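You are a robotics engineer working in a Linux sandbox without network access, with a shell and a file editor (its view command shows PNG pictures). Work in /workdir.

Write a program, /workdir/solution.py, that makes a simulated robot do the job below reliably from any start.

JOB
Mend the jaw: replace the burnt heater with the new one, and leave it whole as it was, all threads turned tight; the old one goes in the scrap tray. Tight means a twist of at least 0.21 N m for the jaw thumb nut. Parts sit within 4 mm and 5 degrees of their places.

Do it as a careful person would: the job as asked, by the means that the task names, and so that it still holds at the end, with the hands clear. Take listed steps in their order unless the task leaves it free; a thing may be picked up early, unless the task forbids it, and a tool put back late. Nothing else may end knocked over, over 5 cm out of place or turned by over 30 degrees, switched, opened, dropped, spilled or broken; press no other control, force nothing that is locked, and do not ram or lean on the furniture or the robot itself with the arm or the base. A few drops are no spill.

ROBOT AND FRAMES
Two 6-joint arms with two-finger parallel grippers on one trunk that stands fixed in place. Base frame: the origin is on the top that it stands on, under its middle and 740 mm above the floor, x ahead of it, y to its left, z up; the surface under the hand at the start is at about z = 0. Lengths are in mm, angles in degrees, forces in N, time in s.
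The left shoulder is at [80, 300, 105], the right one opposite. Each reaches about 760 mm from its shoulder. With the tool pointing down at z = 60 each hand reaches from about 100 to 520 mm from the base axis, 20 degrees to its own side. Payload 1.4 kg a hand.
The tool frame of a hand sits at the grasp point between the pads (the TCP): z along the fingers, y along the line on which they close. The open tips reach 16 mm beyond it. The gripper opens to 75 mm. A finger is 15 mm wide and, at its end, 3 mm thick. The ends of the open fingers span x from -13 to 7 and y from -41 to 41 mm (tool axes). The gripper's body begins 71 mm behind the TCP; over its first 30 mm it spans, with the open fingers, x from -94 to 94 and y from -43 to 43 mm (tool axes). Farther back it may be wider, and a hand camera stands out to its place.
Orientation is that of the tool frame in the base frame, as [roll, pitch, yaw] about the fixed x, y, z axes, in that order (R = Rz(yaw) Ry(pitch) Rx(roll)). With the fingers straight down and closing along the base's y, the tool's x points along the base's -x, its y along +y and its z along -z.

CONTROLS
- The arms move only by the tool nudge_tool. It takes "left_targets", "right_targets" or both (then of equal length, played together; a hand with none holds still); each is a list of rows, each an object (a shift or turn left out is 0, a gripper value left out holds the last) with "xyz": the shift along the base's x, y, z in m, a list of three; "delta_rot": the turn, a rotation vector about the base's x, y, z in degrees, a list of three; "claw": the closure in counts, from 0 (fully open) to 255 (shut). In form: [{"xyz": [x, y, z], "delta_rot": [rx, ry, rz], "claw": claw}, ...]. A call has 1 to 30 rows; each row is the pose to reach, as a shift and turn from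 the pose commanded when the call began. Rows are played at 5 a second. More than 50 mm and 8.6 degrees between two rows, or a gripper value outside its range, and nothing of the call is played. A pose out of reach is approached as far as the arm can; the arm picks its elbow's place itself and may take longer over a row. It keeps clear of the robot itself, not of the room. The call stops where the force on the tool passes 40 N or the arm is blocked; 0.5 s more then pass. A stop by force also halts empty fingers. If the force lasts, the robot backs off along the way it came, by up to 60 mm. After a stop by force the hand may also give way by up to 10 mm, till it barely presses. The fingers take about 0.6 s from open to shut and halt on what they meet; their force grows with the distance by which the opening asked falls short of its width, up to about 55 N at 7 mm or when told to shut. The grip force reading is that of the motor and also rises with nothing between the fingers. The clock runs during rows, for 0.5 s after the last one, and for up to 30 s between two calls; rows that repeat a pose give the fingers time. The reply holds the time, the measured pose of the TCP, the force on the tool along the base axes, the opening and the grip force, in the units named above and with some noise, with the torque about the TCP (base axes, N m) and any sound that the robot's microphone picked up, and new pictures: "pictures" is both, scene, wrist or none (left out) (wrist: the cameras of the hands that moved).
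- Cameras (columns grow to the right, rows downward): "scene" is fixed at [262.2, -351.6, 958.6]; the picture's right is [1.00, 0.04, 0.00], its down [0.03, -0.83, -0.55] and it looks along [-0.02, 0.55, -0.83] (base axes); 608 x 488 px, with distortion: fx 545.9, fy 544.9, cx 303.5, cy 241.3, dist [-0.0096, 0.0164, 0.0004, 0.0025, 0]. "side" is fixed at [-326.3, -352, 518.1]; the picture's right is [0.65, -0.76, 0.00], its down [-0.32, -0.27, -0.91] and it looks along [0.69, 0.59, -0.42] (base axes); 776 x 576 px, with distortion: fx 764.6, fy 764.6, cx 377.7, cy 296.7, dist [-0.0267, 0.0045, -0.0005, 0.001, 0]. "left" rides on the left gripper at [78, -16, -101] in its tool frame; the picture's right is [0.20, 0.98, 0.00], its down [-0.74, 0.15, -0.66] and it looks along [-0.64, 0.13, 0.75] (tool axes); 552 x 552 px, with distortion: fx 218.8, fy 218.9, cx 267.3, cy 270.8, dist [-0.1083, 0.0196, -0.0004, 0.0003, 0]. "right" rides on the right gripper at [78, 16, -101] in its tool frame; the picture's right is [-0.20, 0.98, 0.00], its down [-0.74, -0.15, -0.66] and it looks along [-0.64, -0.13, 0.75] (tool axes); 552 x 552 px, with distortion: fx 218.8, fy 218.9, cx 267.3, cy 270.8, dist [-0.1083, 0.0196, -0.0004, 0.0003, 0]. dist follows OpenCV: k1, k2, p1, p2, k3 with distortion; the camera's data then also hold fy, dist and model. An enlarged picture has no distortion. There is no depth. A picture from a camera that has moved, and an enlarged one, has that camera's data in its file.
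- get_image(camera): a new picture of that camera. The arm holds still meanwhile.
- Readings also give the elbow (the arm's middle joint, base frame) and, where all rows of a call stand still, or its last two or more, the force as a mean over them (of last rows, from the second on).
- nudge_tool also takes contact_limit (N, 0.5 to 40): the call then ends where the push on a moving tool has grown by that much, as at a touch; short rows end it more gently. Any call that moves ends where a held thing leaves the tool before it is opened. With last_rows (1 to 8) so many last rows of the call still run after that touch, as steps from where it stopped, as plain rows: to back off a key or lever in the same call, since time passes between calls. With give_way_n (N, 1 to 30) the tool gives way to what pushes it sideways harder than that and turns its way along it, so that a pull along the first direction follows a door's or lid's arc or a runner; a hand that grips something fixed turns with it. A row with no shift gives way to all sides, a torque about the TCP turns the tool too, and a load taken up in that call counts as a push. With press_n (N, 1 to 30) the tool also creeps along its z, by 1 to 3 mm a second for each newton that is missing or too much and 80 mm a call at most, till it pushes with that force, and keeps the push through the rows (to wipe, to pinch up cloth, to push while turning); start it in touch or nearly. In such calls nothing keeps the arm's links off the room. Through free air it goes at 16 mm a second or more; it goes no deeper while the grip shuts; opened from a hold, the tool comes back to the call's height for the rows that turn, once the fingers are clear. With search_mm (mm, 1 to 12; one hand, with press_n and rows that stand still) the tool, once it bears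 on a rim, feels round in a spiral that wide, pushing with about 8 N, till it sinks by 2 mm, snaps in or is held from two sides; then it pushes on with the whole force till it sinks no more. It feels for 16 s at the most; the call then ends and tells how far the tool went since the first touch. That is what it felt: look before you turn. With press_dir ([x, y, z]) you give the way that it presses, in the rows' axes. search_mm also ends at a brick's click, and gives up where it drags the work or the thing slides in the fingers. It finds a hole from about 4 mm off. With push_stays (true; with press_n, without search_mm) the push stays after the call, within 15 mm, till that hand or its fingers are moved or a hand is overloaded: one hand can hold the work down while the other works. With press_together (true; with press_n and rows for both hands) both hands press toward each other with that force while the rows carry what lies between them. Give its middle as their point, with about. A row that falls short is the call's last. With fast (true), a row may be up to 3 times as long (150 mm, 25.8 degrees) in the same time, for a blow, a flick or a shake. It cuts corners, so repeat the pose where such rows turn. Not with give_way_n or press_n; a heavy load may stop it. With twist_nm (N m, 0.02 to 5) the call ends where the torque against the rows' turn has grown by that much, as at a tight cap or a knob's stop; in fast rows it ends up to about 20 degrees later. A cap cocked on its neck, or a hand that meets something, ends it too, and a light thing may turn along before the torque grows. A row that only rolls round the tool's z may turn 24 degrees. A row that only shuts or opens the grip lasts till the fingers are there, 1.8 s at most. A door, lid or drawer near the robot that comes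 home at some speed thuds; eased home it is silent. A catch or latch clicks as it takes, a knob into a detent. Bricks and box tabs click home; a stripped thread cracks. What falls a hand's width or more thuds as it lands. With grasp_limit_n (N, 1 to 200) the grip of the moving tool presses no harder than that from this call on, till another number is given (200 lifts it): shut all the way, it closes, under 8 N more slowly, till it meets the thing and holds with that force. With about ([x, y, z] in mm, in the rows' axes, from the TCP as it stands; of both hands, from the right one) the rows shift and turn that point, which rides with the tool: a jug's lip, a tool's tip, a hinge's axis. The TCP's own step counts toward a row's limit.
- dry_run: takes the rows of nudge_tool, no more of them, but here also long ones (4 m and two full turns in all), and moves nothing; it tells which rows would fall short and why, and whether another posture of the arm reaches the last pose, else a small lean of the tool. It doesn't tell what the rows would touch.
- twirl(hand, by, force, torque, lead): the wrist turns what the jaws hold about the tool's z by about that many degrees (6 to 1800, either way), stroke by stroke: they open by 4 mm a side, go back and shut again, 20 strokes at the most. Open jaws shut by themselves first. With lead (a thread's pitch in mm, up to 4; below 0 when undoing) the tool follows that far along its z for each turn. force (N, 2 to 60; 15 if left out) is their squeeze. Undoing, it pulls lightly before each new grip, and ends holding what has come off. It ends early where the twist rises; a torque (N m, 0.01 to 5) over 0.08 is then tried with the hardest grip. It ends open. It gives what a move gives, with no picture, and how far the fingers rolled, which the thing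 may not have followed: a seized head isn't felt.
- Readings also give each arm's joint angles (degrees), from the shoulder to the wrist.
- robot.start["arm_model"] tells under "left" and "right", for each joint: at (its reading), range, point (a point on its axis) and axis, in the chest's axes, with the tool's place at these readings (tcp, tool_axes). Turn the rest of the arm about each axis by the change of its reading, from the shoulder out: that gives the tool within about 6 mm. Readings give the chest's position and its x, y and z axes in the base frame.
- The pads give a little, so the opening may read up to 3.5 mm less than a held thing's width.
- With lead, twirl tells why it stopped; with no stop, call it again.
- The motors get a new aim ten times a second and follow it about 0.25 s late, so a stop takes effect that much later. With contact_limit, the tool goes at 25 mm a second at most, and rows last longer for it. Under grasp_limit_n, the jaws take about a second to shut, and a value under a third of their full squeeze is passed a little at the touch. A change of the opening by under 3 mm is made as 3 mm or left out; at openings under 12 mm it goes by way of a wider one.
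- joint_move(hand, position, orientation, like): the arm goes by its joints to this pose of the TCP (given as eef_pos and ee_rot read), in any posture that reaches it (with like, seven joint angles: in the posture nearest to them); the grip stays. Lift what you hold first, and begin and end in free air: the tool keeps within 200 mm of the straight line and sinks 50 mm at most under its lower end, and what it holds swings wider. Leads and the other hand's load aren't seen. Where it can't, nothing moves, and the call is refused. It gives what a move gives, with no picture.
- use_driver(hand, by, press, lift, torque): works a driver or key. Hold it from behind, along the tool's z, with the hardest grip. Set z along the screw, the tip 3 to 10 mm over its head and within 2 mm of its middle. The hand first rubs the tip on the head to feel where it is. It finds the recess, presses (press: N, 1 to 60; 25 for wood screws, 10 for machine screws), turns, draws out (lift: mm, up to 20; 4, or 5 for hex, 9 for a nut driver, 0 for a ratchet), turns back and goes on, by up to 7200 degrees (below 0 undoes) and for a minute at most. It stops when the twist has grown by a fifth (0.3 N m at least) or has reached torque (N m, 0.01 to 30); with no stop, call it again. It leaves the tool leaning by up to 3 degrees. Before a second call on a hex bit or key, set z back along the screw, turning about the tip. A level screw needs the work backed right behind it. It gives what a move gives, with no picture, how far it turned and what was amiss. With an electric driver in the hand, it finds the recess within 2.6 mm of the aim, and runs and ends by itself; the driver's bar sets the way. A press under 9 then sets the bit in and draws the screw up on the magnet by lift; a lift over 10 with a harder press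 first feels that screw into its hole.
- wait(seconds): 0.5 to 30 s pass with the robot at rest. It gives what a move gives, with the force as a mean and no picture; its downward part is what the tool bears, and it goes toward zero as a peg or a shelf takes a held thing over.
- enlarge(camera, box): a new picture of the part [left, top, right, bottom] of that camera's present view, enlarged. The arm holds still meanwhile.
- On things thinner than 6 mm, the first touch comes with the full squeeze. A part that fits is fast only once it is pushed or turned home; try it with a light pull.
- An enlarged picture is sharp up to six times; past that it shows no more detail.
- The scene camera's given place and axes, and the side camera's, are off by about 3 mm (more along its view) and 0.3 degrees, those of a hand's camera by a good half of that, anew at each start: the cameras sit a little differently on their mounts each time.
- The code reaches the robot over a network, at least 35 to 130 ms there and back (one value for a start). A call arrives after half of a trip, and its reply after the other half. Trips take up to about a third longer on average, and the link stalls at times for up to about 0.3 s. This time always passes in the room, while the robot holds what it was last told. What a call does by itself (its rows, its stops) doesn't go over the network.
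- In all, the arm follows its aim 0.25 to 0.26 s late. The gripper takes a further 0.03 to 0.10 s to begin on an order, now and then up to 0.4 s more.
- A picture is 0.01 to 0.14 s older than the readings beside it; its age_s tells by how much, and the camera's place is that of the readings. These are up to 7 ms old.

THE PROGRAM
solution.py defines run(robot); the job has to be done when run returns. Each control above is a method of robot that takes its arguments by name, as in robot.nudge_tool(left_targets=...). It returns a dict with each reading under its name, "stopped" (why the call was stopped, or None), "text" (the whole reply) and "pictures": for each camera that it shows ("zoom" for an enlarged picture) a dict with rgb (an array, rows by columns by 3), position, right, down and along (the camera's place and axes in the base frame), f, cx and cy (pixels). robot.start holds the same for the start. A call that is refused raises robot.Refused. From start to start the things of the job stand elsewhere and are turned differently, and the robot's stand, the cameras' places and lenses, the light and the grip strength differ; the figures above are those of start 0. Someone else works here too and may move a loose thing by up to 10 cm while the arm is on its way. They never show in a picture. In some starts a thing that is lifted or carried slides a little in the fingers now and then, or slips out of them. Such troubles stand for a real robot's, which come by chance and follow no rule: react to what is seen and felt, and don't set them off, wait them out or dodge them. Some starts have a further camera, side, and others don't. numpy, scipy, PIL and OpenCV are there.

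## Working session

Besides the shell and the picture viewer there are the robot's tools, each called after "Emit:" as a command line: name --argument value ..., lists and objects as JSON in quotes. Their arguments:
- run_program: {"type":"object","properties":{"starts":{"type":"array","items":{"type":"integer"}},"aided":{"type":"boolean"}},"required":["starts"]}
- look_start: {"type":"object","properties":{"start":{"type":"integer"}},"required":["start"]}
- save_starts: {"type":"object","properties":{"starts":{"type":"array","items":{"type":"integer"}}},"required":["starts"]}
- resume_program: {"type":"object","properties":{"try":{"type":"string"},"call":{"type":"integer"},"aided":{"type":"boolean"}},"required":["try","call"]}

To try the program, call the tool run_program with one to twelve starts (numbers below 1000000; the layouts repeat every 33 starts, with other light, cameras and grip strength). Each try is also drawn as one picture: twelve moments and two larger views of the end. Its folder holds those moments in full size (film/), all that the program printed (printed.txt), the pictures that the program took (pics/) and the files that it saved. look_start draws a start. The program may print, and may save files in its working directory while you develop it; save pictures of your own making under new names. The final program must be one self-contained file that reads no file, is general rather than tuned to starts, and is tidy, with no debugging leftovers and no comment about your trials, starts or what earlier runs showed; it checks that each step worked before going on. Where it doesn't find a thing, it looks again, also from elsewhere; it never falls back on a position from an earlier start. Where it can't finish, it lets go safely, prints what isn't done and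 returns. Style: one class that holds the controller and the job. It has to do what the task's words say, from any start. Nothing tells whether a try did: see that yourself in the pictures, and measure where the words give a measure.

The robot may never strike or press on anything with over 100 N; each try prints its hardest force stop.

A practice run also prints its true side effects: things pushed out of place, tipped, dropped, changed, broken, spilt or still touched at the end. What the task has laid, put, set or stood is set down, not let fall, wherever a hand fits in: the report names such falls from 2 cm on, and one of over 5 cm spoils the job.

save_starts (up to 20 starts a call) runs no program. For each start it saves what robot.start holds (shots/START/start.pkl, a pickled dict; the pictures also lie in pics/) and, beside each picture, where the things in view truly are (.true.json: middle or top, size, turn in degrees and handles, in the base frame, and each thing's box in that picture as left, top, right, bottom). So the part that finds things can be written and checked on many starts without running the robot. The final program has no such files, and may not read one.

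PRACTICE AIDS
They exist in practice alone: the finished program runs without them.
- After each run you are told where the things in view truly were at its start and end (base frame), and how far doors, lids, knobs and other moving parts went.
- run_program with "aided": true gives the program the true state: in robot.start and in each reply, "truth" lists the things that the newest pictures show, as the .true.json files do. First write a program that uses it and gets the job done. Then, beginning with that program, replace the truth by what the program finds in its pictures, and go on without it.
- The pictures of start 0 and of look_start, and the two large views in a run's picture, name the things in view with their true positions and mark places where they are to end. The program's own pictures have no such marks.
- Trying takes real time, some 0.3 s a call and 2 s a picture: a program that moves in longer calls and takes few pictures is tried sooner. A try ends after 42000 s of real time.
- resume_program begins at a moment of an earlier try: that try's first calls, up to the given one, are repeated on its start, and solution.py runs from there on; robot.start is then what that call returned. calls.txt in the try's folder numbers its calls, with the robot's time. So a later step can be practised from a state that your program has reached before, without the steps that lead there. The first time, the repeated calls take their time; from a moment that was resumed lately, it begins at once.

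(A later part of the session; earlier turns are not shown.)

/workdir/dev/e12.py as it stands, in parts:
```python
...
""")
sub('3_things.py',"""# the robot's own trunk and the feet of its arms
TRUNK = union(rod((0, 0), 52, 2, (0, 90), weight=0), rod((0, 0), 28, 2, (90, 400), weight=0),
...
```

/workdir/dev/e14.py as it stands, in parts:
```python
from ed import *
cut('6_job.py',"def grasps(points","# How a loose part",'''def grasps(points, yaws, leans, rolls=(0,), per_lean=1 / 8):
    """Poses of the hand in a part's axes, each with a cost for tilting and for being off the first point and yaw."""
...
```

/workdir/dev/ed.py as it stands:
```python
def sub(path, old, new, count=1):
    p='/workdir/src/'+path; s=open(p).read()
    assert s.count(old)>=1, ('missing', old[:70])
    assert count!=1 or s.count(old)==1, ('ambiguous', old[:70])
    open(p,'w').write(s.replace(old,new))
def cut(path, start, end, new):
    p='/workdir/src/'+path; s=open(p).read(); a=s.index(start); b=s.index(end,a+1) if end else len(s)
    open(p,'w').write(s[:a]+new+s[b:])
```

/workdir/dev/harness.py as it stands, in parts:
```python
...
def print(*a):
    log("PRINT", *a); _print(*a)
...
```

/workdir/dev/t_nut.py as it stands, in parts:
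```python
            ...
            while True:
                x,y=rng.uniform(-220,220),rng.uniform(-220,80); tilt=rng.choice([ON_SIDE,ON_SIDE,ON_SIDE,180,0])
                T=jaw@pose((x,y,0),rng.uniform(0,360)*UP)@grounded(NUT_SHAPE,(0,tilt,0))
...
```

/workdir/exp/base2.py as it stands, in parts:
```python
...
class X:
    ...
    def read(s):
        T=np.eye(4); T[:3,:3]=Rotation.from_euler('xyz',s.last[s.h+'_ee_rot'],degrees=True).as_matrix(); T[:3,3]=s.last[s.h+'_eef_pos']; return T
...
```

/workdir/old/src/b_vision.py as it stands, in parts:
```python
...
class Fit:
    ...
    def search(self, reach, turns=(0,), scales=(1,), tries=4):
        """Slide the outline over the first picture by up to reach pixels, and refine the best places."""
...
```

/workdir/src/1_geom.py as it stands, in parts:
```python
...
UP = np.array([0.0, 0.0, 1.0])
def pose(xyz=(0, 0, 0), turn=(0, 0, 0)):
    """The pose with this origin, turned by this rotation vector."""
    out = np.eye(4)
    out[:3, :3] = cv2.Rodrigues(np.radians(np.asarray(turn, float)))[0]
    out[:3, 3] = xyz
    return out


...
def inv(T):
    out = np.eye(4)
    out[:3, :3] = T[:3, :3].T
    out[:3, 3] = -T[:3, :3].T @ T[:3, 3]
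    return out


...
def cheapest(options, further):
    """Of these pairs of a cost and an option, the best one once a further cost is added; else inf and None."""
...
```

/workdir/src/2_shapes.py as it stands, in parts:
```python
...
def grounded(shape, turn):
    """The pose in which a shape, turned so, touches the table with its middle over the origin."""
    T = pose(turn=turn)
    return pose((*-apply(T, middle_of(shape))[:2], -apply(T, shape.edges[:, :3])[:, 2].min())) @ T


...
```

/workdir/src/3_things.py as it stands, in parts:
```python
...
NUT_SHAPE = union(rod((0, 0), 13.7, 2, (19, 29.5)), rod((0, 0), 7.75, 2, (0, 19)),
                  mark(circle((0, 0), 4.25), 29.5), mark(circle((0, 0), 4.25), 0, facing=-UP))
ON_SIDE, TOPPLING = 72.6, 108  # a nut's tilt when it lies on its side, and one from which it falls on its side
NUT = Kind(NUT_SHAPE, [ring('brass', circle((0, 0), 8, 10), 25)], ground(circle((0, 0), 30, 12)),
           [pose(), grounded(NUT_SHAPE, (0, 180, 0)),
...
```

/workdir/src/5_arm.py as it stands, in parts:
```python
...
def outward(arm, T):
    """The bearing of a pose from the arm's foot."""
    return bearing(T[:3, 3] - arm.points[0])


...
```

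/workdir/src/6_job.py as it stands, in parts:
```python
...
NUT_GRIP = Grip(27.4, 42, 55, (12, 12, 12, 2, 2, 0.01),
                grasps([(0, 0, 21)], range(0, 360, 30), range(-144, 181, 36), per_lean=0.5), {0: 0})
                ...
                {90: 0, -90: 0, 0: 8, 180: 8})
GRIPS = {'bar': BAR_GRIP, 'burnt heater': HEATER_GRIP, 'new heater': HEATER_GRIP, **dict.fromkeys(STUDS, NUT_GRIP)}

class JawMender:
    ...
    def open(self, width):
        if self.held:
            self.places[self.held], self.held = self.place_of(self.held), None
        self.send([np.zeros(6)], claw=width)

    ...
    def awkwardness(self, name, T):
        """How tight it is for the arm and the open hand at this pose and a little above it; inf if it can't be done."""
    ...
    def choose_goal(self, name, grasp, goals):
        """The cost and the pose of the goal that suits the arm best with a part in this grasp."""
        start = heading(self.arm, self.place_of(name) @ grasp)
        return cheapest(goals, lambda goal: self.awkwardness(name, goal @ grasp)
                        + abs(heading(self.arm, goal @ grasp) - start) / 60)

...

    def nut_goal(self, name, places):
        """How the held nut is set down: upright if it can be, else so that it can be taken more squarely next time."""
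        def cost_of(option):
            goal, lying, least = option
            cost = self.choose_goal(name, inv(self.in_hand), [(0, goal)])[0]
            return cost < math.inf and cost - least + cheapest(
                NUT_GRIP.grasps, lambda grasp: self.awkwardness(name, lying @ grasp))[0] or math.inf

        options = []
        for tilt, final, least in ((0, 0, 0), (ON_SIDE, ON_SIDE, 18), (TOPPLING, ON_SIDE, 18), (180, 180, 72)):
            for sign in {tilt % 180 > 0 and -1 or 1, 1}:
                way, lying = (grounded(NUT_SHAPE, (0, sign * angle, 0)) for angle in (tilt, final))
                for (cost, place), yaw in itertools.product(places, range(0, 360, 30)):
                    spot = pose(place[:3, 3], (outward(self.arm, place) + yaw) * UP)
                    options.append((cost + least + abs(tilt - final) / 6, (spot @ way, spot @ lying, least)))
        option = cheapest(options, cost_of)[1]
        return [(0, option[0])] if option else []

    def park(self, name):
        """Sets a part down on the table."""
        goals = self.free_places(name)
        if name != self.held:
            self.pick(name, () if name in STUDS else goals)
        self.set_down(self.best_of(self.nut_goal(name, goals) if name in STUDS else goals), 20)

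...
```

```bash
cd /workdir && python3 - <<'E'
import glob,re
for f in sorted(glob.glob('runs/02[2-7]*/trace.txt')):
    L=open(f).read().split('\n'); last=None
    for i,l in enumerate(L):
        if l.startswith('PRINT') and 'slipped' in l:
            prev=[x for x in L[max(0,i-3):i] if '-> #' in x]
            at=re.search(r'J\[(.*?)\]',prev[-1].split('->')[1])[1] if prev else ''
            inj='INJ' if any('INJECT' in x for x in L[max(0,i-8):i]) else '   '
            nxt=next((x for x in L[i:] if x.startswith(' < found') or x.startswith('== ')),'')
            print(f.split('/')[1][:3]+'_'+f.split('/')[1][9:],inj,l[10:-25],'| hand',' '.join(str(round(float(v))) for v in at.split()),'|',nxt[:70])
E
```

```text
022_12     bar | hand -1 -91 121 | 
023_20     bar | hand -1 -117 120 | == 7 persist screw_on first nut
023_22     bar | hand 0 -84 120 | 
023_22     bar | hand 1 -52 122 | 
023_23     second nut | hand -152 -131 50 | == 3 persist take_off bar
023_9     second nut | hand -98 -75 121 | == 3 persist take_off bar
024_0 INJ first nut | hand 98 -70 48 |  < found J[ 131. -111.    5.] yaw -44 slant 180
024_0 INJ second nut | hand -116 -98 50 |  < found J[ 133. -110.   14.] yaw -136 slant 180
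024_0 INJ bar | hand 0 -59 115 |  < found J[ -24. -162.   26.] yaw -127 slant 0
024_0 INJ burnt heater | hand -282 -8 70 | == 5 persist lay_in new heater
024_0 INJ new heater | hand 71 -3 75 |  < found J[105.   4.  42.] yaw 11 slant 22
024_0 INJ first nut | hand 30 -139 189 |  < found J[-131. -126.   12.] yaw -123 slant 73
024_11 INJ first nut | hand 80 -39 104 |  < found J[ 135. -121.   13.] yaw -98 slant 180
024_11 INJ second nut | hand -65 -43 106 |  < found J[ 136. -125.   14.] yaw -124 slant 179
024_11     bar | hand 1 -1 97 | == 4 persist scrap burnt heater
024_11 INJ burnt heater | hand -214 -3 70 |  < found J[-191.  -20.   34.] yaw -1 slant 15
024_11 INJ new heater | hand 90 -7 77 |  < found J[129.  -9.  47.] yaw -6 slant 10
024_11     bar | hand -26 -131 52 |  < found J[ -27. -104.   19.] yaw 176 slant 9
024_11 INJ bar | hand -18 -83 51 |  < found J[ -27. -104.   19.] yaw 176 slant 9
024_11     bar | hand -31 -130 47 |  < found J[ -31. -129.   11.] yaw 180 slant 1
024_11 INJ first nut | hand 177 -177 40 |  < found J[ 187. -195.   11.] yaw 117 slant 72
024_11 INJ second nut | hand -112 -119 37 |  < found J[-132. -109.   13.] yaw -135 slant 180
024_5 INJ first nut | hand 111 -90 50 |  < found J[-51. -18.  81.] yaw 8 slant 0
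024_5 INJ second nut | hand -116 -101 45 |  < found J[ 43. -81.  13.] yaw 78 slant 178
024_5 INJ bar | hand 1 1 111 | == 4 persist scrap burnt heater
024_5 INJ burnt heater | hand -157 -3 122 |  < found J[-172.   48.   15.] yaw -23 slant 1
024_5 INJ new heater | hand 66 -5 79 |  < found J[ 177. -125.    8.] yaw -4 slant 1
024_5 INJ bar | hand -7 -10 135 |  < found J[ -19. -131.   26.] yaw 42 slant 0
025_0 INJ bar | hand 1 -51 97 |  < found J[  4. -70.  42.] yaw -90 slant 27
025_0 INJ bar | hand 0 -80 97 |  < found J[  3. -72.  41.] yaw -90 slant 26
025_0     bar | hand -68 -113 81 |  < found J[ -43. -117.   11.] yaw -93 slant 0
025_0 INJ bar | hand -119 -109 88 |  < found J[-121. -107.   13.] yaw -81 slant 1
025_0 INJ bar | hand 0 -166 52 |  < found J[   2. -152.   11.] yaw -92 slant 0
025_0 INJ bar | hand 1 -1 115 |  < found J[-2.  9. 58.] yaw 91 slant 13
025_0 INJ bar | hand 2 0 100 |  < found J[-4. 10. 65.] yaw -36 slant 11
025_0 INJ bar | hand 0 -80 99 |  < found J[ -6. -95.  29.] yaw -91 slant 23
025_0 INJ bar | hand 0 -156 52 |  < found J[   1. -143.   11.] yaw -91 slant 0
025_0 INJ bar | hand 1 -77 97 |  < found J[   5. -104.   30.] yaw -93 slant 16
025_0 INJ bar | hand 2 -25 98 |  < found J[  3. -77.  41.] yaw -92 slant 25
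025_0 INJ bar | hand 0 -2 116 |  < found J[  1. -19.  63.] yaw 132 slant 11
025_0 INJ bar | hand -1 1 108 |  < found J[ 11. -87.  38.] yaw -92 slant 23
025_0     bar | hand 1 -84 98 |  < found J[ 11. -87.  38.] yaw -92 slant 23
025_0 INJ bar | hand -21 -20 116 |  < found J[-16. -59.  52.] yaw -83 slant 34
025_1 INJ bar | hand -1 1 109 | == 4 close bar
025_1 INJ bar | hand 1 -141 47 |  < found J[   3. -151.   11.] yaw -90 slant 1
025_1 INJ bar | hand 0 -161 50 |  < found J[   1. -147.   10.] yaw 90 slant 1
025_1 INJ bar | hand -1 -94 94 |  < found J[   2. -109.   16.] yaw 99 slant 1
025_1 INJ bar | hand 1 -140 55 |  < found J[ -11. -131.   11.] yaw 93 slant 1
025_1 INJ bar | hand 0 -2 115 |  < found J[ 3. -4. 66.] yaw 139 slant 12
025_1 INJ bar | hand 0 -1 114 |  < found J[-6.  7. 66.] yaw 156 slant 11
025_1 INJ bar | hand 27 -150 46 |  < found J[  30. -161.   11.] yaw 90 slant 0
025_1 INJ bar | hand 1 -58 99 |  < found J[ -4. -79.  40.] yaw 84 slant 24
025_1 INJ bar | hand -12 -13 114 |  < found J[ -1. -95.  35.] yaw -66 slant 21
025_1 INJ bar | hand 0 -51 99 |  < found J[ -4. -72.  42.] yaw 91 slant 27
025_1 INJ bar | hand 0 -2 118 |  < found J[-0. -8. 67.] yaw 148 slant 1
025_1 INJ bar | hand 1 1 117 |  < found J[ 3.  1. 68.] yaw -21 slant 12
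025_1 INJ bar | hand 9 -48 116 |  < found J[ 21. -79.  41.] yaw 112 slant 24
025_11 INJ bar | hand 0 1 110 |  < found J[ 2. 12. 63.] yaw 116 slant 12
025_11 INJ bar | hand 16 -90 99 |  < found J[  28. -109.   17.] yaw -91 slant 2
025_11 INJ bar | hand -1 -40 96 |  < found J[ -3. -72.  41.] yaw 90 slant 26
025_11 INJ bar | hand -36 -35 113 |  < found J[-40. -84.  45.] yaw 95 slant 29
025_11     bar | hand -101 -95 93 |  < found J[-137.  -96.   12.] yaw -96 slant 0
025_11     bar | hand 0 2 117 |  < found J[-4. 14. 54.] yaw 109 slant 22
025_11 INJ bar | hand -1 1 117 |  < found J[-4. 14. 54.] yaw 109 slant 22
025_11     bar | hand 22 -118 75 |  < found J[  26. -120.   11.] yaw 89 slant 1
025_11 INJ bar | hand 2 -65 99 |  < found J[  8. -93.  37.] yaw 92 slant 22
025_11 INJ bar | hand 0 0 117 |  < found J[-2. 15. 62.] yaw 110 slant 10
025_11 INJ bar | hand 11 -68 113 |  < found J[ 12. -94.  35.] yaw 89 slant 22
025_11 INJ bar | hand -1 -124 74 |  < found J[   1. -116.   11.] yaw -94 slant 0
025_11 INJ bar | hand -100 -91 95 |  < found J[-112. -119.   12.] yaw -91 slant 1
025_11 INJ bar | hand 1 -90 96 |  < found J[  6. -84.  37.] yaw 99 slant 24
025_11 INJ bar | hand 1 -1 114 |  < found J[-0. -4. 60.] yaw 142 slant 11
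025_11 INJ bar | hand -1 1 114 |  < found J[-4. 15. 62.] yaw 112 slant 11
025_11 INJ bar | hand 3 -18 115 |  < found J[ -1. -83.  39.] yaw 92 slant 24
025_11     bar | hand -36 -34 114 |  < found J[-54. -74.  47.] yaw 80 slant 32
025_2 INJ bar | hand -1 0 110 |  < found J[ 26.  62. 103.] yaw 32 slant 58
025_4 INJ bar | hand 1 -122 79 |  < found J[   2. -123.   11.] yaw 88 slant 1
025_4 INJ bar | hand 0 -83 98 |  < found J[ -1. -88.  38.] yaw 90 slant 23
025_4 INJ bar | hand 90 -83 102 |  < found J[113. -93.  17.] yaw 85 slant 13
025_4 INJ bar | hand 1 -115 88 |  < found J[  21. -112.   11.] yaw -86 slant 1
025_4 INJ bar | hand 0 -1 115 |  < found J[ 27.  31. 109.] yaw 79 slant 46
025_4 INJ bar | hand 1 0 101 |  < found J[-4. 13. 65.] yaw 132 slant 11
025_4 INJ bar | hand 117 -107 86 |  < found J[68. 52. 75.] yaw 157 slant 41
025_5 INJ bar | hand 1 0 118 |  < found J[-210.   56.   66.] yaw 152 slant 50
026_34     first nut | hand 75 -54 97 |  < found J[135.   7.  14.] yaw 138 slant 180
027_27     second nut | hand -87 -89 49 |  < found J[-143.  -78.   14.] yaw -15 slant 180
027_30     second nut | hand -68 -55 95 |  < found J[-66. -79.  12.] yaw -88 slant 72
027_31     bar | hand 1 1 116 | == 4 persist scrap burnt heater
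027_36     second nut | hand -59 -40 110 |  < found J[ -51. -116.   14.] yaw -133 slant 180
027_36     first nut | hand 47 21 120 |  < found J[-173.   64.   14.] yaw -34 slant 180
027_38     bar | hand 0 0 117 |  < found J[-1.  7. 76.] yaw -157 slant 26
```

```bash
cd /workdir/dev && cat > e15.py <<'E'
from ed import *
cut('6_job.py',"    def nut_goal(self","    def park(self",'''    def nut_goals(self, name, places):
        """How the held nut is set down: upright if it can be, else so that it can be taken more squarely next time."""
        def cost_of(option):
            goal, fallen, least = option
            cost = self.choose_goal(name, inv(self.in_hand), [(0, goal)])[0]
            if cost < math.inf:
                cost += cheapest(NUT_GRIP.grasps, lambda grasp: self.awkwardness(name, fallen @ grasp))[0] - least
            return cost

        options = []
        for tilts in NUT_TILTS.items():
            way, fallen = (grounded(NUT_SHAPE, (0, tilt, 0)) for tilt in tilts)
            least = max(abs(tilts[1]) - 37, 0) / 2  # the lean that the next grasp is bound to have costs this much
            for (cost, place), yaw in itertools.product(places, range(0, 360, 30)):
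                spot = pose(place[:3, 3], (outward(self.arm, place) + yaw) * UP)
                options.append((cost + least + math.dist(*np.c_[tilts].T) / 6, (spot @ way, spot @ fallen, least)))
        best = cheapest(options, cost_of)[1]
        return [(0, best[0])] if best else []

'''.replace("        for tilts in NUT_TILTS.items():\n            way, fallen = (grounded(NUT_SHAPE, (0, tilt, 0)) for tilt in tilts)","        for tilt, final in NUT_TILTS.items():\n            way, fallen = grounded(NUT_SHAPE, (0, tilt, 0)), grounded(NUT_SHAPE, (0, final, 0))").replace("abs(tilts[1])","abs(final)").replace("math.dist(*np.c_[tilts].T)","abs(tilt - final)"))
sub('6_job.py',"self.nut_goal(name","self.nut_goals(name")
sub('3_things.py',"ON_SIDE, TOPPLING = 72.6, 108  # a nut's tilt when it lies on its side, and one from which it falls on its side\n",
"ON_SIDE = 72.6  # a nut's tilt when it lies on its side\n")
sub('6_job.py',"GRIPS = {","""# the tilts at which a nut may be let go on the table, each with the tilt at which it then comes to rest
NUT_TILTS = {0: 0, ON_SIDE: ON_SIDE, -ON_SIDE: -ON_SIDE, 108: ON_SIDE, -108: -ON_SIDE, 180: 180}
GRIPS = {""")
s=open('/workdir/src/6_job.py').read()
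a=s.index("# the tilts at which"); b=s.index("GRIPS = {"); c=s.index("\n",b)+1
s=s[:a]+s[b:c]+"\n"+s[a:b]+s[c:]
open('/workdir/src/6_job.py','w').write(s)
E
python3 e15.py; sed -n 14,36p ../src/6_job.py; sed -i 's/tilt=rng.choice(\[ON_SIDE,ON_SIDE,ON_SIDE,180,0\])/tilt=rng.choice([ON_SIDE,180,180])/' t_nut.py; timeout 550 python3 t_nut.py 2 2
```

```text
# How a loose part is handled: its width, the opening of the fingers, their squeeze, how far it may shift and turn
# between them, the grasps to choose from, and the costs of the yaws at which it is set down in front of the jaw.
Grip = namedtuple('Grip', 'width opening squeeze play grasps yaws')
NUT_GRIP = Grip(27.4, 42, 55, (12, 12, 12, 2, 2, 0.01),
                grasps([(0, 0, 21)], range(0, 360, 30), range(-144, 181, 36), per_lean=0.5), {0: 0})
HEATER_GRIP = Grip(12.2, 28, 50, (12, 0.3, 0.03, 0.01, 0.3, 0.2),
                   grasps(lattice(sorted(range(-46, 60, 15), key=abs), (0,), 0), (0, 180), (0, 10, 20, 30, -20)),
                   {0: 0, 70: 7, -70: 7, 180: 15})
BAR_GRIP = Grip(13.5, 34, 50, (12, 0.3, 3, 0.1, 2, 0.2),
                grasps([(0, 0, 22.5)], (180, 0), (0, 10, 20, 30, -20), (0, 12, -12, 24, -24)),
                {90: 0, -90: 0, 0: 8, 180: 8})
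GRIPS = {'bar': BAR_GRIP, 'burnt heater': HEATER_GRIP, 'new heater': HEATER_GRIP, **dict.fromkeys(STUDS, NUT_GRIP)}

# the tilts at which a nut may be let go on the table, each with the tilt at which it then comes to rest
NUT_TILTS = {0: 0, ON_SIDE: ON_SIDE, -ON_SIDE: -ON_SIDE, 108: ON_SIDE, -108: -ON_SIDE, 180: 180}


class JawMender:
    """Controls the arm and does the job. A step that has to be begun anew raises InterruptedError."""

    def __init__(self, robot):
start30 J(2,61) tilt 180.0 rel 94 dist 366 room 3 3 [180, (180, -60, 170, 197), 144, (108, 124, 170, 78), 36, (0, 27, 170, 51), 0] 5.7s
start33 J(-55,77) tilt 72.6 rel 105 dist 397 room 10 nograsp [] 0.0s
start38 J(-143,19) tilt 180.0 rel -66 dist 298 room 11 3 [180, (180, 120, 166, 135), 144, (108, -65, 146, 68), 36, (0, -28, 166, 88), 0] 1.9s
Counter({2: 76, 1: 17, 3: 2, 'nograsp': 1}) 272.33185362815857
```

```bash
cd /workdir && rm -rf runs/0[01]* runs/02[0-3]* && ./mk drop
```

```text
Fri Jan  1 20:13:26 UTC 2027
```

Emit:
run_program --starts '[0,3,6,7,27,33,36,39]' --aided true

```text
start 0: the program ran to its end; ended at 1293 s after 1012 calls; force stops 0; side effects: none; picture: runs/028_start0/film.png
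truly, at the start (base frame, mm): new heater middle [172.0, 45.0, 26.0], turned -45.0 degrees; clamp bar middle [357.0, 209.0, 65.0], turned -135.0 degrees; jaw thumb nut middle [375.0, 255.0, 79.0], turned -135.0 degrees; jaw thumb nut middle [339.0, 163.0, 79.0], turned -135.0 degrees; burnt heater middle [339.0, 190.0, 50.0], turned -34.0 degrees; scrap tray top [541.0, 407.0, 4.0], turned -133.0 degrees; scrap tray middle [541.0, 407.0, 18.0], turned -133.0 degrees; leaflet middle [502.0, -30.0, 133.0], turned -119.0 degrees
truly, at the end (base frame, mm): new heater middle [339.0, 191.0, 50.0], turned -45.0 degrees; clamp bar middle [357.0, 209.0, 65.0], turned -135.0 degrees; jaw thumb nut middle [375.0, 255.0, 79.0], turned 98.0 degrees; jaw thumb nut middle [339.0, 163.0, 79.0], turned 85.0 degrees; burnt heater middle [526.0, 384.0, 24.0], turned 153.0 degrees; scrap tray top [541.0, 407.0, 4.0], turned -133.0 degrees; scrap tray middle [541.0, 407.0, 18.0], turned -133.0 degrees; leaflet middle [502.0, -30.0, 133.0], turned -119.0 degrees
leaflet foot 128.0
the first nut slipped from the fingers
the second nut slipped from the fingers
the bar slipped from the fingers
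the burnt heater slipped from the fingers
the new heater slipped from the fingers
the bar slipped from the fingers
the first nut slipped from the fingers
first nut: twist 0.47 N m
the second nut slipped from the fingers
the second nut is not where it was put
the second nut slipped from the fingers
the second nut slipped from the fingers
second nut: twist 0.49 N m
The jaw is mended.
all done
calls 1012 pics 287 clock 1292.5 real 1341

start 3: the program ran to its end; ended at 2319 s after 1832 calls; force stops 0; side effects: none; picture: runs/028_start3/film.png
truly, at the start (base frame, mm): new heater middle [520.0, -323.0, 26.0], turned 45.0 degrees; clamp bar middle [357.0, -138.0, 65.0], turned -45.0 degrees; jaw thumb nut middle [311.0, -120.0, 79.0], turned -45.0 degrees; jaw thumb nut middle [403.0, -156.0, 79.0], turned -45.0 degrees; burnt heater middle [375.0, -156.0, 50.0], turned 56.0 degrees; scrap tray top [159.0, 46.0, 4.0], turned -43.0 degrees; leaflet middle [564.0, -47.0, 133.0], turned -44.0 degrees; scrap tray middle [159.0, 46.0, 18.0], turned -43.0 degrees
truly, at the end (base frame, mm): new heater middle [375.0, -156.0, 50.0], turned -135.0 degrees; clamp bar middle [357.0, -138.0, 65.0], turned -45.0 degrees; jaw thumb nut middle [168.0, -206.0, 12.0], turned 63.0 degrees; jaw thumb nut middle [403.0, -156.0, 79.0], turned 145.0 degrees; burnt heater middle [336.0, 9.0, 8.0], turned -122.0 degrees; scrap tray top [159.0, 46.0, 4.0], turned -43.0 degrees; leaflet middle [565.0, -46.0, 133.0], turned -44.0 degrees; scrap tray middle [159.0, 46.0, 18.0], turned -43.0 degrees
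leaflet foot 103.99999999999997
the first nut slipped from the fingers
the second nut slipped from the fingers
the bar slipped from the fingers
the burnt heater slipped from the fingers
FAILED step 4 the burnt heater is lost
the new heater slipped from the fingers
the bar slipped from the fingers
the first nut is not where it was put
the first nut slipped from the fingers
first nut: twist 0.07 N m
first nut: twist 0.01 N m
first nut: twist 0.02 N m
first nut: twist 0.43 N m
the fingers met something above the second nut
the second nut slipped from the fingers
the second nut lies where the hand cannot take it
the second nut lies where the hand cannot take it
the second nut lies where the hand cannot take it
the second nut lies where the hand cannot take it
the second nut lies where the hand cannot take it
the second nut lies where the hand cannot take it
the second nut lies where the hand cannot take it
the second nut lies where the hand cannot take it
FAILED step 8 too many mishaps with the second nut
FAILED step 9 the second nut is not in its place
The jaw is mended.
all done
calls 1832 pics 901 clock 2319.1 real 3015

start 6: the program ran to its end; ended at 555 s after 471 calls; force stops 0; side effects: none; picture: runs/028_start6/film.png
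truly, at the start (base frame, mm): new heater middle [101.0, -25.0, 26.0], turned -45.0 degrees; clamp bar middle [286.0, 138.0, 65.0], turned -135.0 degrees; jaw thumb nut middle [304.0, 184.0, 79.0], turned -135.0 degrees; jaw thumb nut middle [269.0, 92.0, 79.0], turned -135.0 degrees; burnt heater middle [268.0, 120.0, 50.0], turned -34.0 degrees; scrap tray top [470.0, 336.0, 4.0], turned -133.0 degrees; scrap tray middle [470.0, 336.0, 18.0], turned -133.0 degrees; leaflet middle [461.0, -65.0, 133.0], turned -135.0 degrees
truly, at the end (base frame, mm): new heater middle [101.0, -25.0, 26.0], turned -45.0 degrees; clamp bar middle [54.0, 139.0, 15.0], turned 149.0 degrees; jaw thumb nut middle [281.0, 255.0, 12.0], turned 12.0 degrees; jaw thumb nut middle [250.0, 217.0, 12.0], turned -19.0 degrees; burnt heater middle [268.0, 119.0, 50.0], turned 135.0 degrees; scrap tray top [470.0, 336.0, 4.0], turned -133.0 degrees; leaflet middle [461.0, -65.0, 133.0], turned -135.0 degrees; scrap tray middle [470.0, 336.0, 18.0], turned -133.0 degrees
leaflet foot 167.99999999999994
the first nut slipped from the fingers
the second nut slipped from the fingers
the bar slipped from the fingers
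the bar did not go down
the arm was stopped on its way
the arm was stopped on its way
the arm was stopped on its way
the arm was stopped on its way
the arm was stopped on its way
the arm was stopped on its way
the arm was stopped on its way
the arm was stopped on its way
FAILED step 3 too many mishaps with the bar
The jaw is not mended: too many mishaps with the bar.
Not done: take off (bar)
Not done: scrap (burnt heater)
Not done: lay in (new heater)
Not done: close (bar)
Not done: screw on (first nut)
Not done: screw on (second nut)
all done
calls 471 pics 152 clock 554.8 real 705

start 7: the program ran to its end; ended at 1310 s after 991 calls; force stops 0; side effects: none; picture: runs/028_start7/film.png
truly, at the start (base frame, mm): new heater middle [520.0, -323.0, 26.0], turned 45.0 degrees; clamp bar middle [357.0, -138.0, 65.0], turned -45.0 degrees; jaw thumb nut middle [311.0, -120.0, 79.0], turned -45.0 degrees; jaw thumb nut middle [403.0, -156.0, 79.0], turned -45.0 degrees; burnt heater middle [375.0, -156.0, 50.0], turned 56.0 degrees; scrap tray top [159.0, 46.0, 4.0], turned -43.0 degrees; leaflet middle [497.0, 16.0, 133.0], turned -34.0 degrees; scrap tray middle [159.0, 46.0, 18.0], turned -43.0 degrees
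truly, at the end (base frame, mm): new heater middle [376.0, -157.0, 50.0], turned 45.0 degrees; clamp bar middle [357.0, -138.0, 65.0], turned -45.0 degrees; jaw thumb nut middle [121.0, -149.0, 12.0], turned 90.0 degrees; jaw thumb nut middle [111.0, -387.0, 14.0], turned 43.0 degrees; burnt heater middle [157.0, 43.0, 12.0], turned 45.0 degrees; scrap tray top [159.0, 46.0, 4.0], turned -43.0 degrees; scrap tray middle [159.0, 46.0, 18.0], turned -43.0 degrees; leaflet middle [497.0, 16.0, 133.0], turned -34.0 degrees
leaflet foot 96.0
the first nut slipped from the fingers
FAILED step 1 the first nut is lost
the second nut slipped from the fingers
the bar slipped from the fingers
the burnt heater slipped from the fingers
the burnt heater is not where it was
the new heater slipped from the fingers
the bar slipped from the fingers
the first nut is not where it was
FAILED step 7 the first nut is lost
the second nut slipped from the fingers
the arm was stopped on its way
the arm was stopped on its way
the arm was stopped on its way
the arm was stopped on its way
the arm was stopped on its way
the arm was stopped on its way
the arm was stopped on its way
the arm was stopped on its way
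the arm was stopped on its way
FAILED step 8 too many mishaps with the second nut
The jaw is not mended: the arm was stopped on its way.
all done
calls 991 pics 372 clock 1310.4 real 1561

start 27: the program ran to its end; ended at 1831 s after 1361 calls; force stops 1, the hardest at 47 N; side effects: none; picture: runs/028_start27/film.png
truly, at the start (base frame, mm): new heater middle [520.0, -323.0, 26.0], turned 45.0 degrees; clamp bar middle [357.0, -138.0, 65.0], turned -45.0 degrees; jaw thumb nut middle [311.0, -120.0, 79.0], turned -45.0 degrees; jaw thumb nut middle [403.0, -156.0, 79.0], turned -45.0 degrees; burnt heater middle [375.0, -156.0, 50.0], turned 56.0 degrees; scrap tray top [159.0, 46.0, 4.0], turned -43.0 degrees; leaflet middle [538.0, -13.0, 133.0], turned -30.0 degrees; scrap tray middle [159.0, 46.0, 18.0], turned -43.0 degrees
truly, at the end (base frame, mm): new heater middle [375.0, -156.0, 50.0], turned -135.0 degrees; clamp bar middle [358.0, -138.0, 65.0], turned -45.0 degrees; jaw thumb nut middle [311.0, -120.0, 79.0], turned 124.0 degrees; jaw thumb nut middle [403.0, -156.0, 79.0], turned -130.0 degrees; burnt heater middle [161.0, 45.0, 12.0], turned -132.0 degrees; scrap tray top [159.0, 46.0, 4.0], turned -43.0 degrees; leaflet middle [538.0, -13.0, 133.0], turned -30.0 degrees; scrap tray middle [159.0, 46.0, 18.0], turned -43.0 degrees
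leaflet foot 88.00000000000003
the arm was stopped on its way
the first nut slipped from the fingers
the second nut slipped from the fingers
the bar slipped from the fingers
the burnt heater slipped from the fingers
the burnt heater is not where it was put
the arm was stopped on its way
the new heater slipped from the fingers
the bar slipped from the fingers
the first nut slipped from the fingers
the first nut is not where it was put
the arm was stopped on its way
the arm was stopped on its way
first nut: twist 0.03 N m
first nut: twist 0.05 N m
first nut: twist 0.46 N m
the second nut slipped from the fingers
the second nut is not where it was put
the arm was stopped on its way
the arm was stopped on its way
the arm was stopped on its way
the arm was stopped on its way
the arm was stopped on its way
row 1 steps farther than a row can; nothing moved
row 1 steps farther than a row can; nothing moved
second nut: twist 0.03 N m
second nut: twist 0.47 N m
The jaw is mended.
all done
calls 1359 pics 447 clock 1830.6 real 1999

start 33: the program ran to its end; ended at 1744 s after 1578 calls; force stops 0; side effects: none; picture: runs/028_start33/film.png
truly, at the start (base frame, mm): new heater middle [172.0, 45.0, 26.0], turned -45.0 degrees; clamp bar middle [357.0, 209.0, 65.0], turned -135.0 degrees; jaw thumb nut middle [375.0, 255.0, 79.0], turned -135.0 degrees; jaw thumb nut middle [339.0, 163.0, 79.0], turned -135.0 degrees; burnt heater middle [339.0, 190.0, 50.0], turned -34.0 degrees; scrap tray top [541.0, 407.0, 4.0], turned -133.0 degrees; scrap tray middle [541.0, 407.0, 18.0], turned -133.0 degrees; leaflet middle [502.0, -30.0, 133.0], turned -119.0 degrees
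truly, at the end (base frame, mm): new heater middle [339.0, 191.0, 50.0], turned 135.0 degrees; clamp bar middle [357.0, 209.0, 65.0], turned -135.0 degrees; jaw thumb nut middle [375.0, 255.0, 79.0], turned -11.0 degrees; jaw thumb nut middle [339.0, 163.0, 79.0], turned 74.0 degrees; burnt heater middle [531.0, 225.0, 8.0], turned -26.0 degrees; scrap tray top [541.0, 407.0, 4.0], turned -133.0 degrees; scrap tray middle [541.0, 407.0, 18.0], turned -133.0 degrees; leaflet middle [503.0, -30.0, 133.0], turned -119.0 degrees
leaflet foot 127.99999999999997
the second nut slipped from the fingers
the bar slipped from the fingers
the burnt heater slipped from the fingers
the burnt heater lies where the hand cannot take it
the burnt heater lies where the hand cannot take it
the burnt heater lies where the hand cannot take it
the burnt heater lies where the hand cannot take it
the burnt heater lies where the hand cannot take it
the burnt heater lies where the hand cannot take it
the burnt heater lies where the hand cannot take it
the burnt heater lies where the hand cannot take it
the burnt heater lies where the hand cannot take it
FAILED step 4 too many mishaps with the burnt heater
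the new heater slipped from the fingers
the fingers missed the new heater
the bar slipped from the fingers
the first nut slipped from the fingers
first nut: twist 0.42 N m
the second nut slipped from the fingers
second nut: twist 0.03 N m
second nut: twist 0.49 N m
The jaw is mended.
all done
calls 1578 pics 650 clock 1744.0 real 1941

start 36: the program ran to its end; ended at 1375 s after 973 calls; force stops 0; side effects: none; picture: runs/028_start36/film.png
truly, at the start (base frame, mm): new heater middle [520.0, -323.0, 26.0], turned 45.0 degrees; clamp bar middle [357.0, -138.0, 65.0], turned -45.0 degrees; jaw thumb nut middle [311.0, -120.0, 79.0], turned -45.0 degrees; jaw thumb nut middle [403.0, -156.0, 79.0], turned -45.0 degrees; burnt heater middle [375.0, -156.0, 50.0], turned 56.0 degrees; scrap tray top [159.0, 46.0, 4.0], turned -43.0 degrees; leaflet middle [564.0, -47.0, 133.0], turned -44.0 degrees; scrap tray middle [159.0, 46.0, 18.0], turned -43.0 degrees
truly, at the end (base frame, mm): 
leaflet foot 108.00000000000003
the first nut slipped from the fingers
the second nut slipped from the fingers
the bar slipped from the fingers
the burnt heater slipped from the fingers
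the new heater slipped from the fingers
the bar slipped from the fingers
the first nut slipped from the fingers
the first nut is not where it was put
the first nut is not where it was put
first nut: twist 0.04 N m
first nut: twist 0.03 N m
first nut: twist 0.04 N m
first nut: twist 0.47 N m
the arm was stopped on its way
the arm was stopped on its way
the arm was stopped on its way
the arm was stopped on its way
the arm was stopped on its way
the arm was stopped on its way
the arm was stopped on its way
the arm was stopped on its way
the arm was stopped on its way
the arm was stopped on its way
FAILED step 8 too many mishaps with the second nut
FAILED step 9 the second nut is not in its place
The jaw is mended.
all done
calls 973 pics 289 clock 1374.8 real 1542

start 39: the program ran to its end; ended at 3362 s after 2412 calls; force stops 0; side effects: none; picture: runs/028_start39/film.png
truly, at the start (base frame, mm): new heater middle [101.0, -25.0, 26.0], turned -45.0 degrees; clamp bar middle [286.0, 138.0, 65.0], turned -135.0 degrees; jaw thumb nut middle [304.0, 184.0, 79.0], turned -135.0 degrees; jaw thumb nut middle [269.0, 92.0, 79.0], turned -135.0 degrees; burnt heater middle [268.0, 120.0, 50.0], turned -34.0 degrees; scrap tray top [470.0, 336.0, 4.0], turned -133.0 degrees; scrap tray middle [470.0, 336.0, 18.0], turned -133.0 degrees; leaflet middle [461.0, -65.0, 133.0], turned -135.0 degrees
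truly, at the end (base frame, mm): new heater middle [269.0, 120.0, 50.0], turned 135.0 degrees; clamp bar middle [286.0, 138.0, 65.0], turned -135.0 degrees; jaw thumb nut middle [187.0, 231.0, 15.0], turned -105.0 degrees; jaw thumb nut middle [37.0, 130.0, 15.0], turned 106.0 degrees; burnt heater middle [452.0, 317.0, 24.0], turned -66.0 degrees; scrap tray top [470.0, 336.0, 4.0], turned -133.0 degrees; leaflet middle [461.0, -65.0, 133.0], turned -135.0 degrees; scrap tray middle [470.0, 336.0, 18.0], turned -133.0 degrees
leaflet foot 168.0
the first nut slipped from the fingers
the second nut slipped from the fingers
the bar slipped from the fingers
the burnt heater slipped from the fingers
FAILED step 4 the burnt heater is lost
the new heater slipped from the fingers
the fingers missed the new heater
the fingers missed the new heater
the new heater is not where it was
the fingers missed the new heater
the new heater cannot be put down in this grasp
the new heater did not go down
the new heater is not where it was
the bar is not where it was
the bar slipped from the fingers
the first nut slipped from the fingers
the arm was stopped on its way
row 1 steps farther than a row can; nothing moved
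the arm was stopped on its way
the arm was stopped on its way
the arm was stopped on its way
the arm was stopped on its way
the arm was stopped on its way
the arm was stopped on its way
the arm was stopped on its way
FAILED step 7 too many mishaps with the first nut
the second nut slipped from the fingers
row 1 steps farther than a row can; nothing moved
the arm was stopped on its way
the arm was stopped on its way
row 1 steps farther than a row can; nothing moved
row 1 steps farther than a row can; nothing moved
the arm was stopped on its way
the arm was stopped on its way
the arm was stopped on its way
the arm was stopped on its way
FAILED step 8 too many mishaps with the second nut
FAILED step 9 the first nut is not in its place
The jaw is mended.
all done
calls 2408 pics 1267 clock 3362.3 real 4312
```

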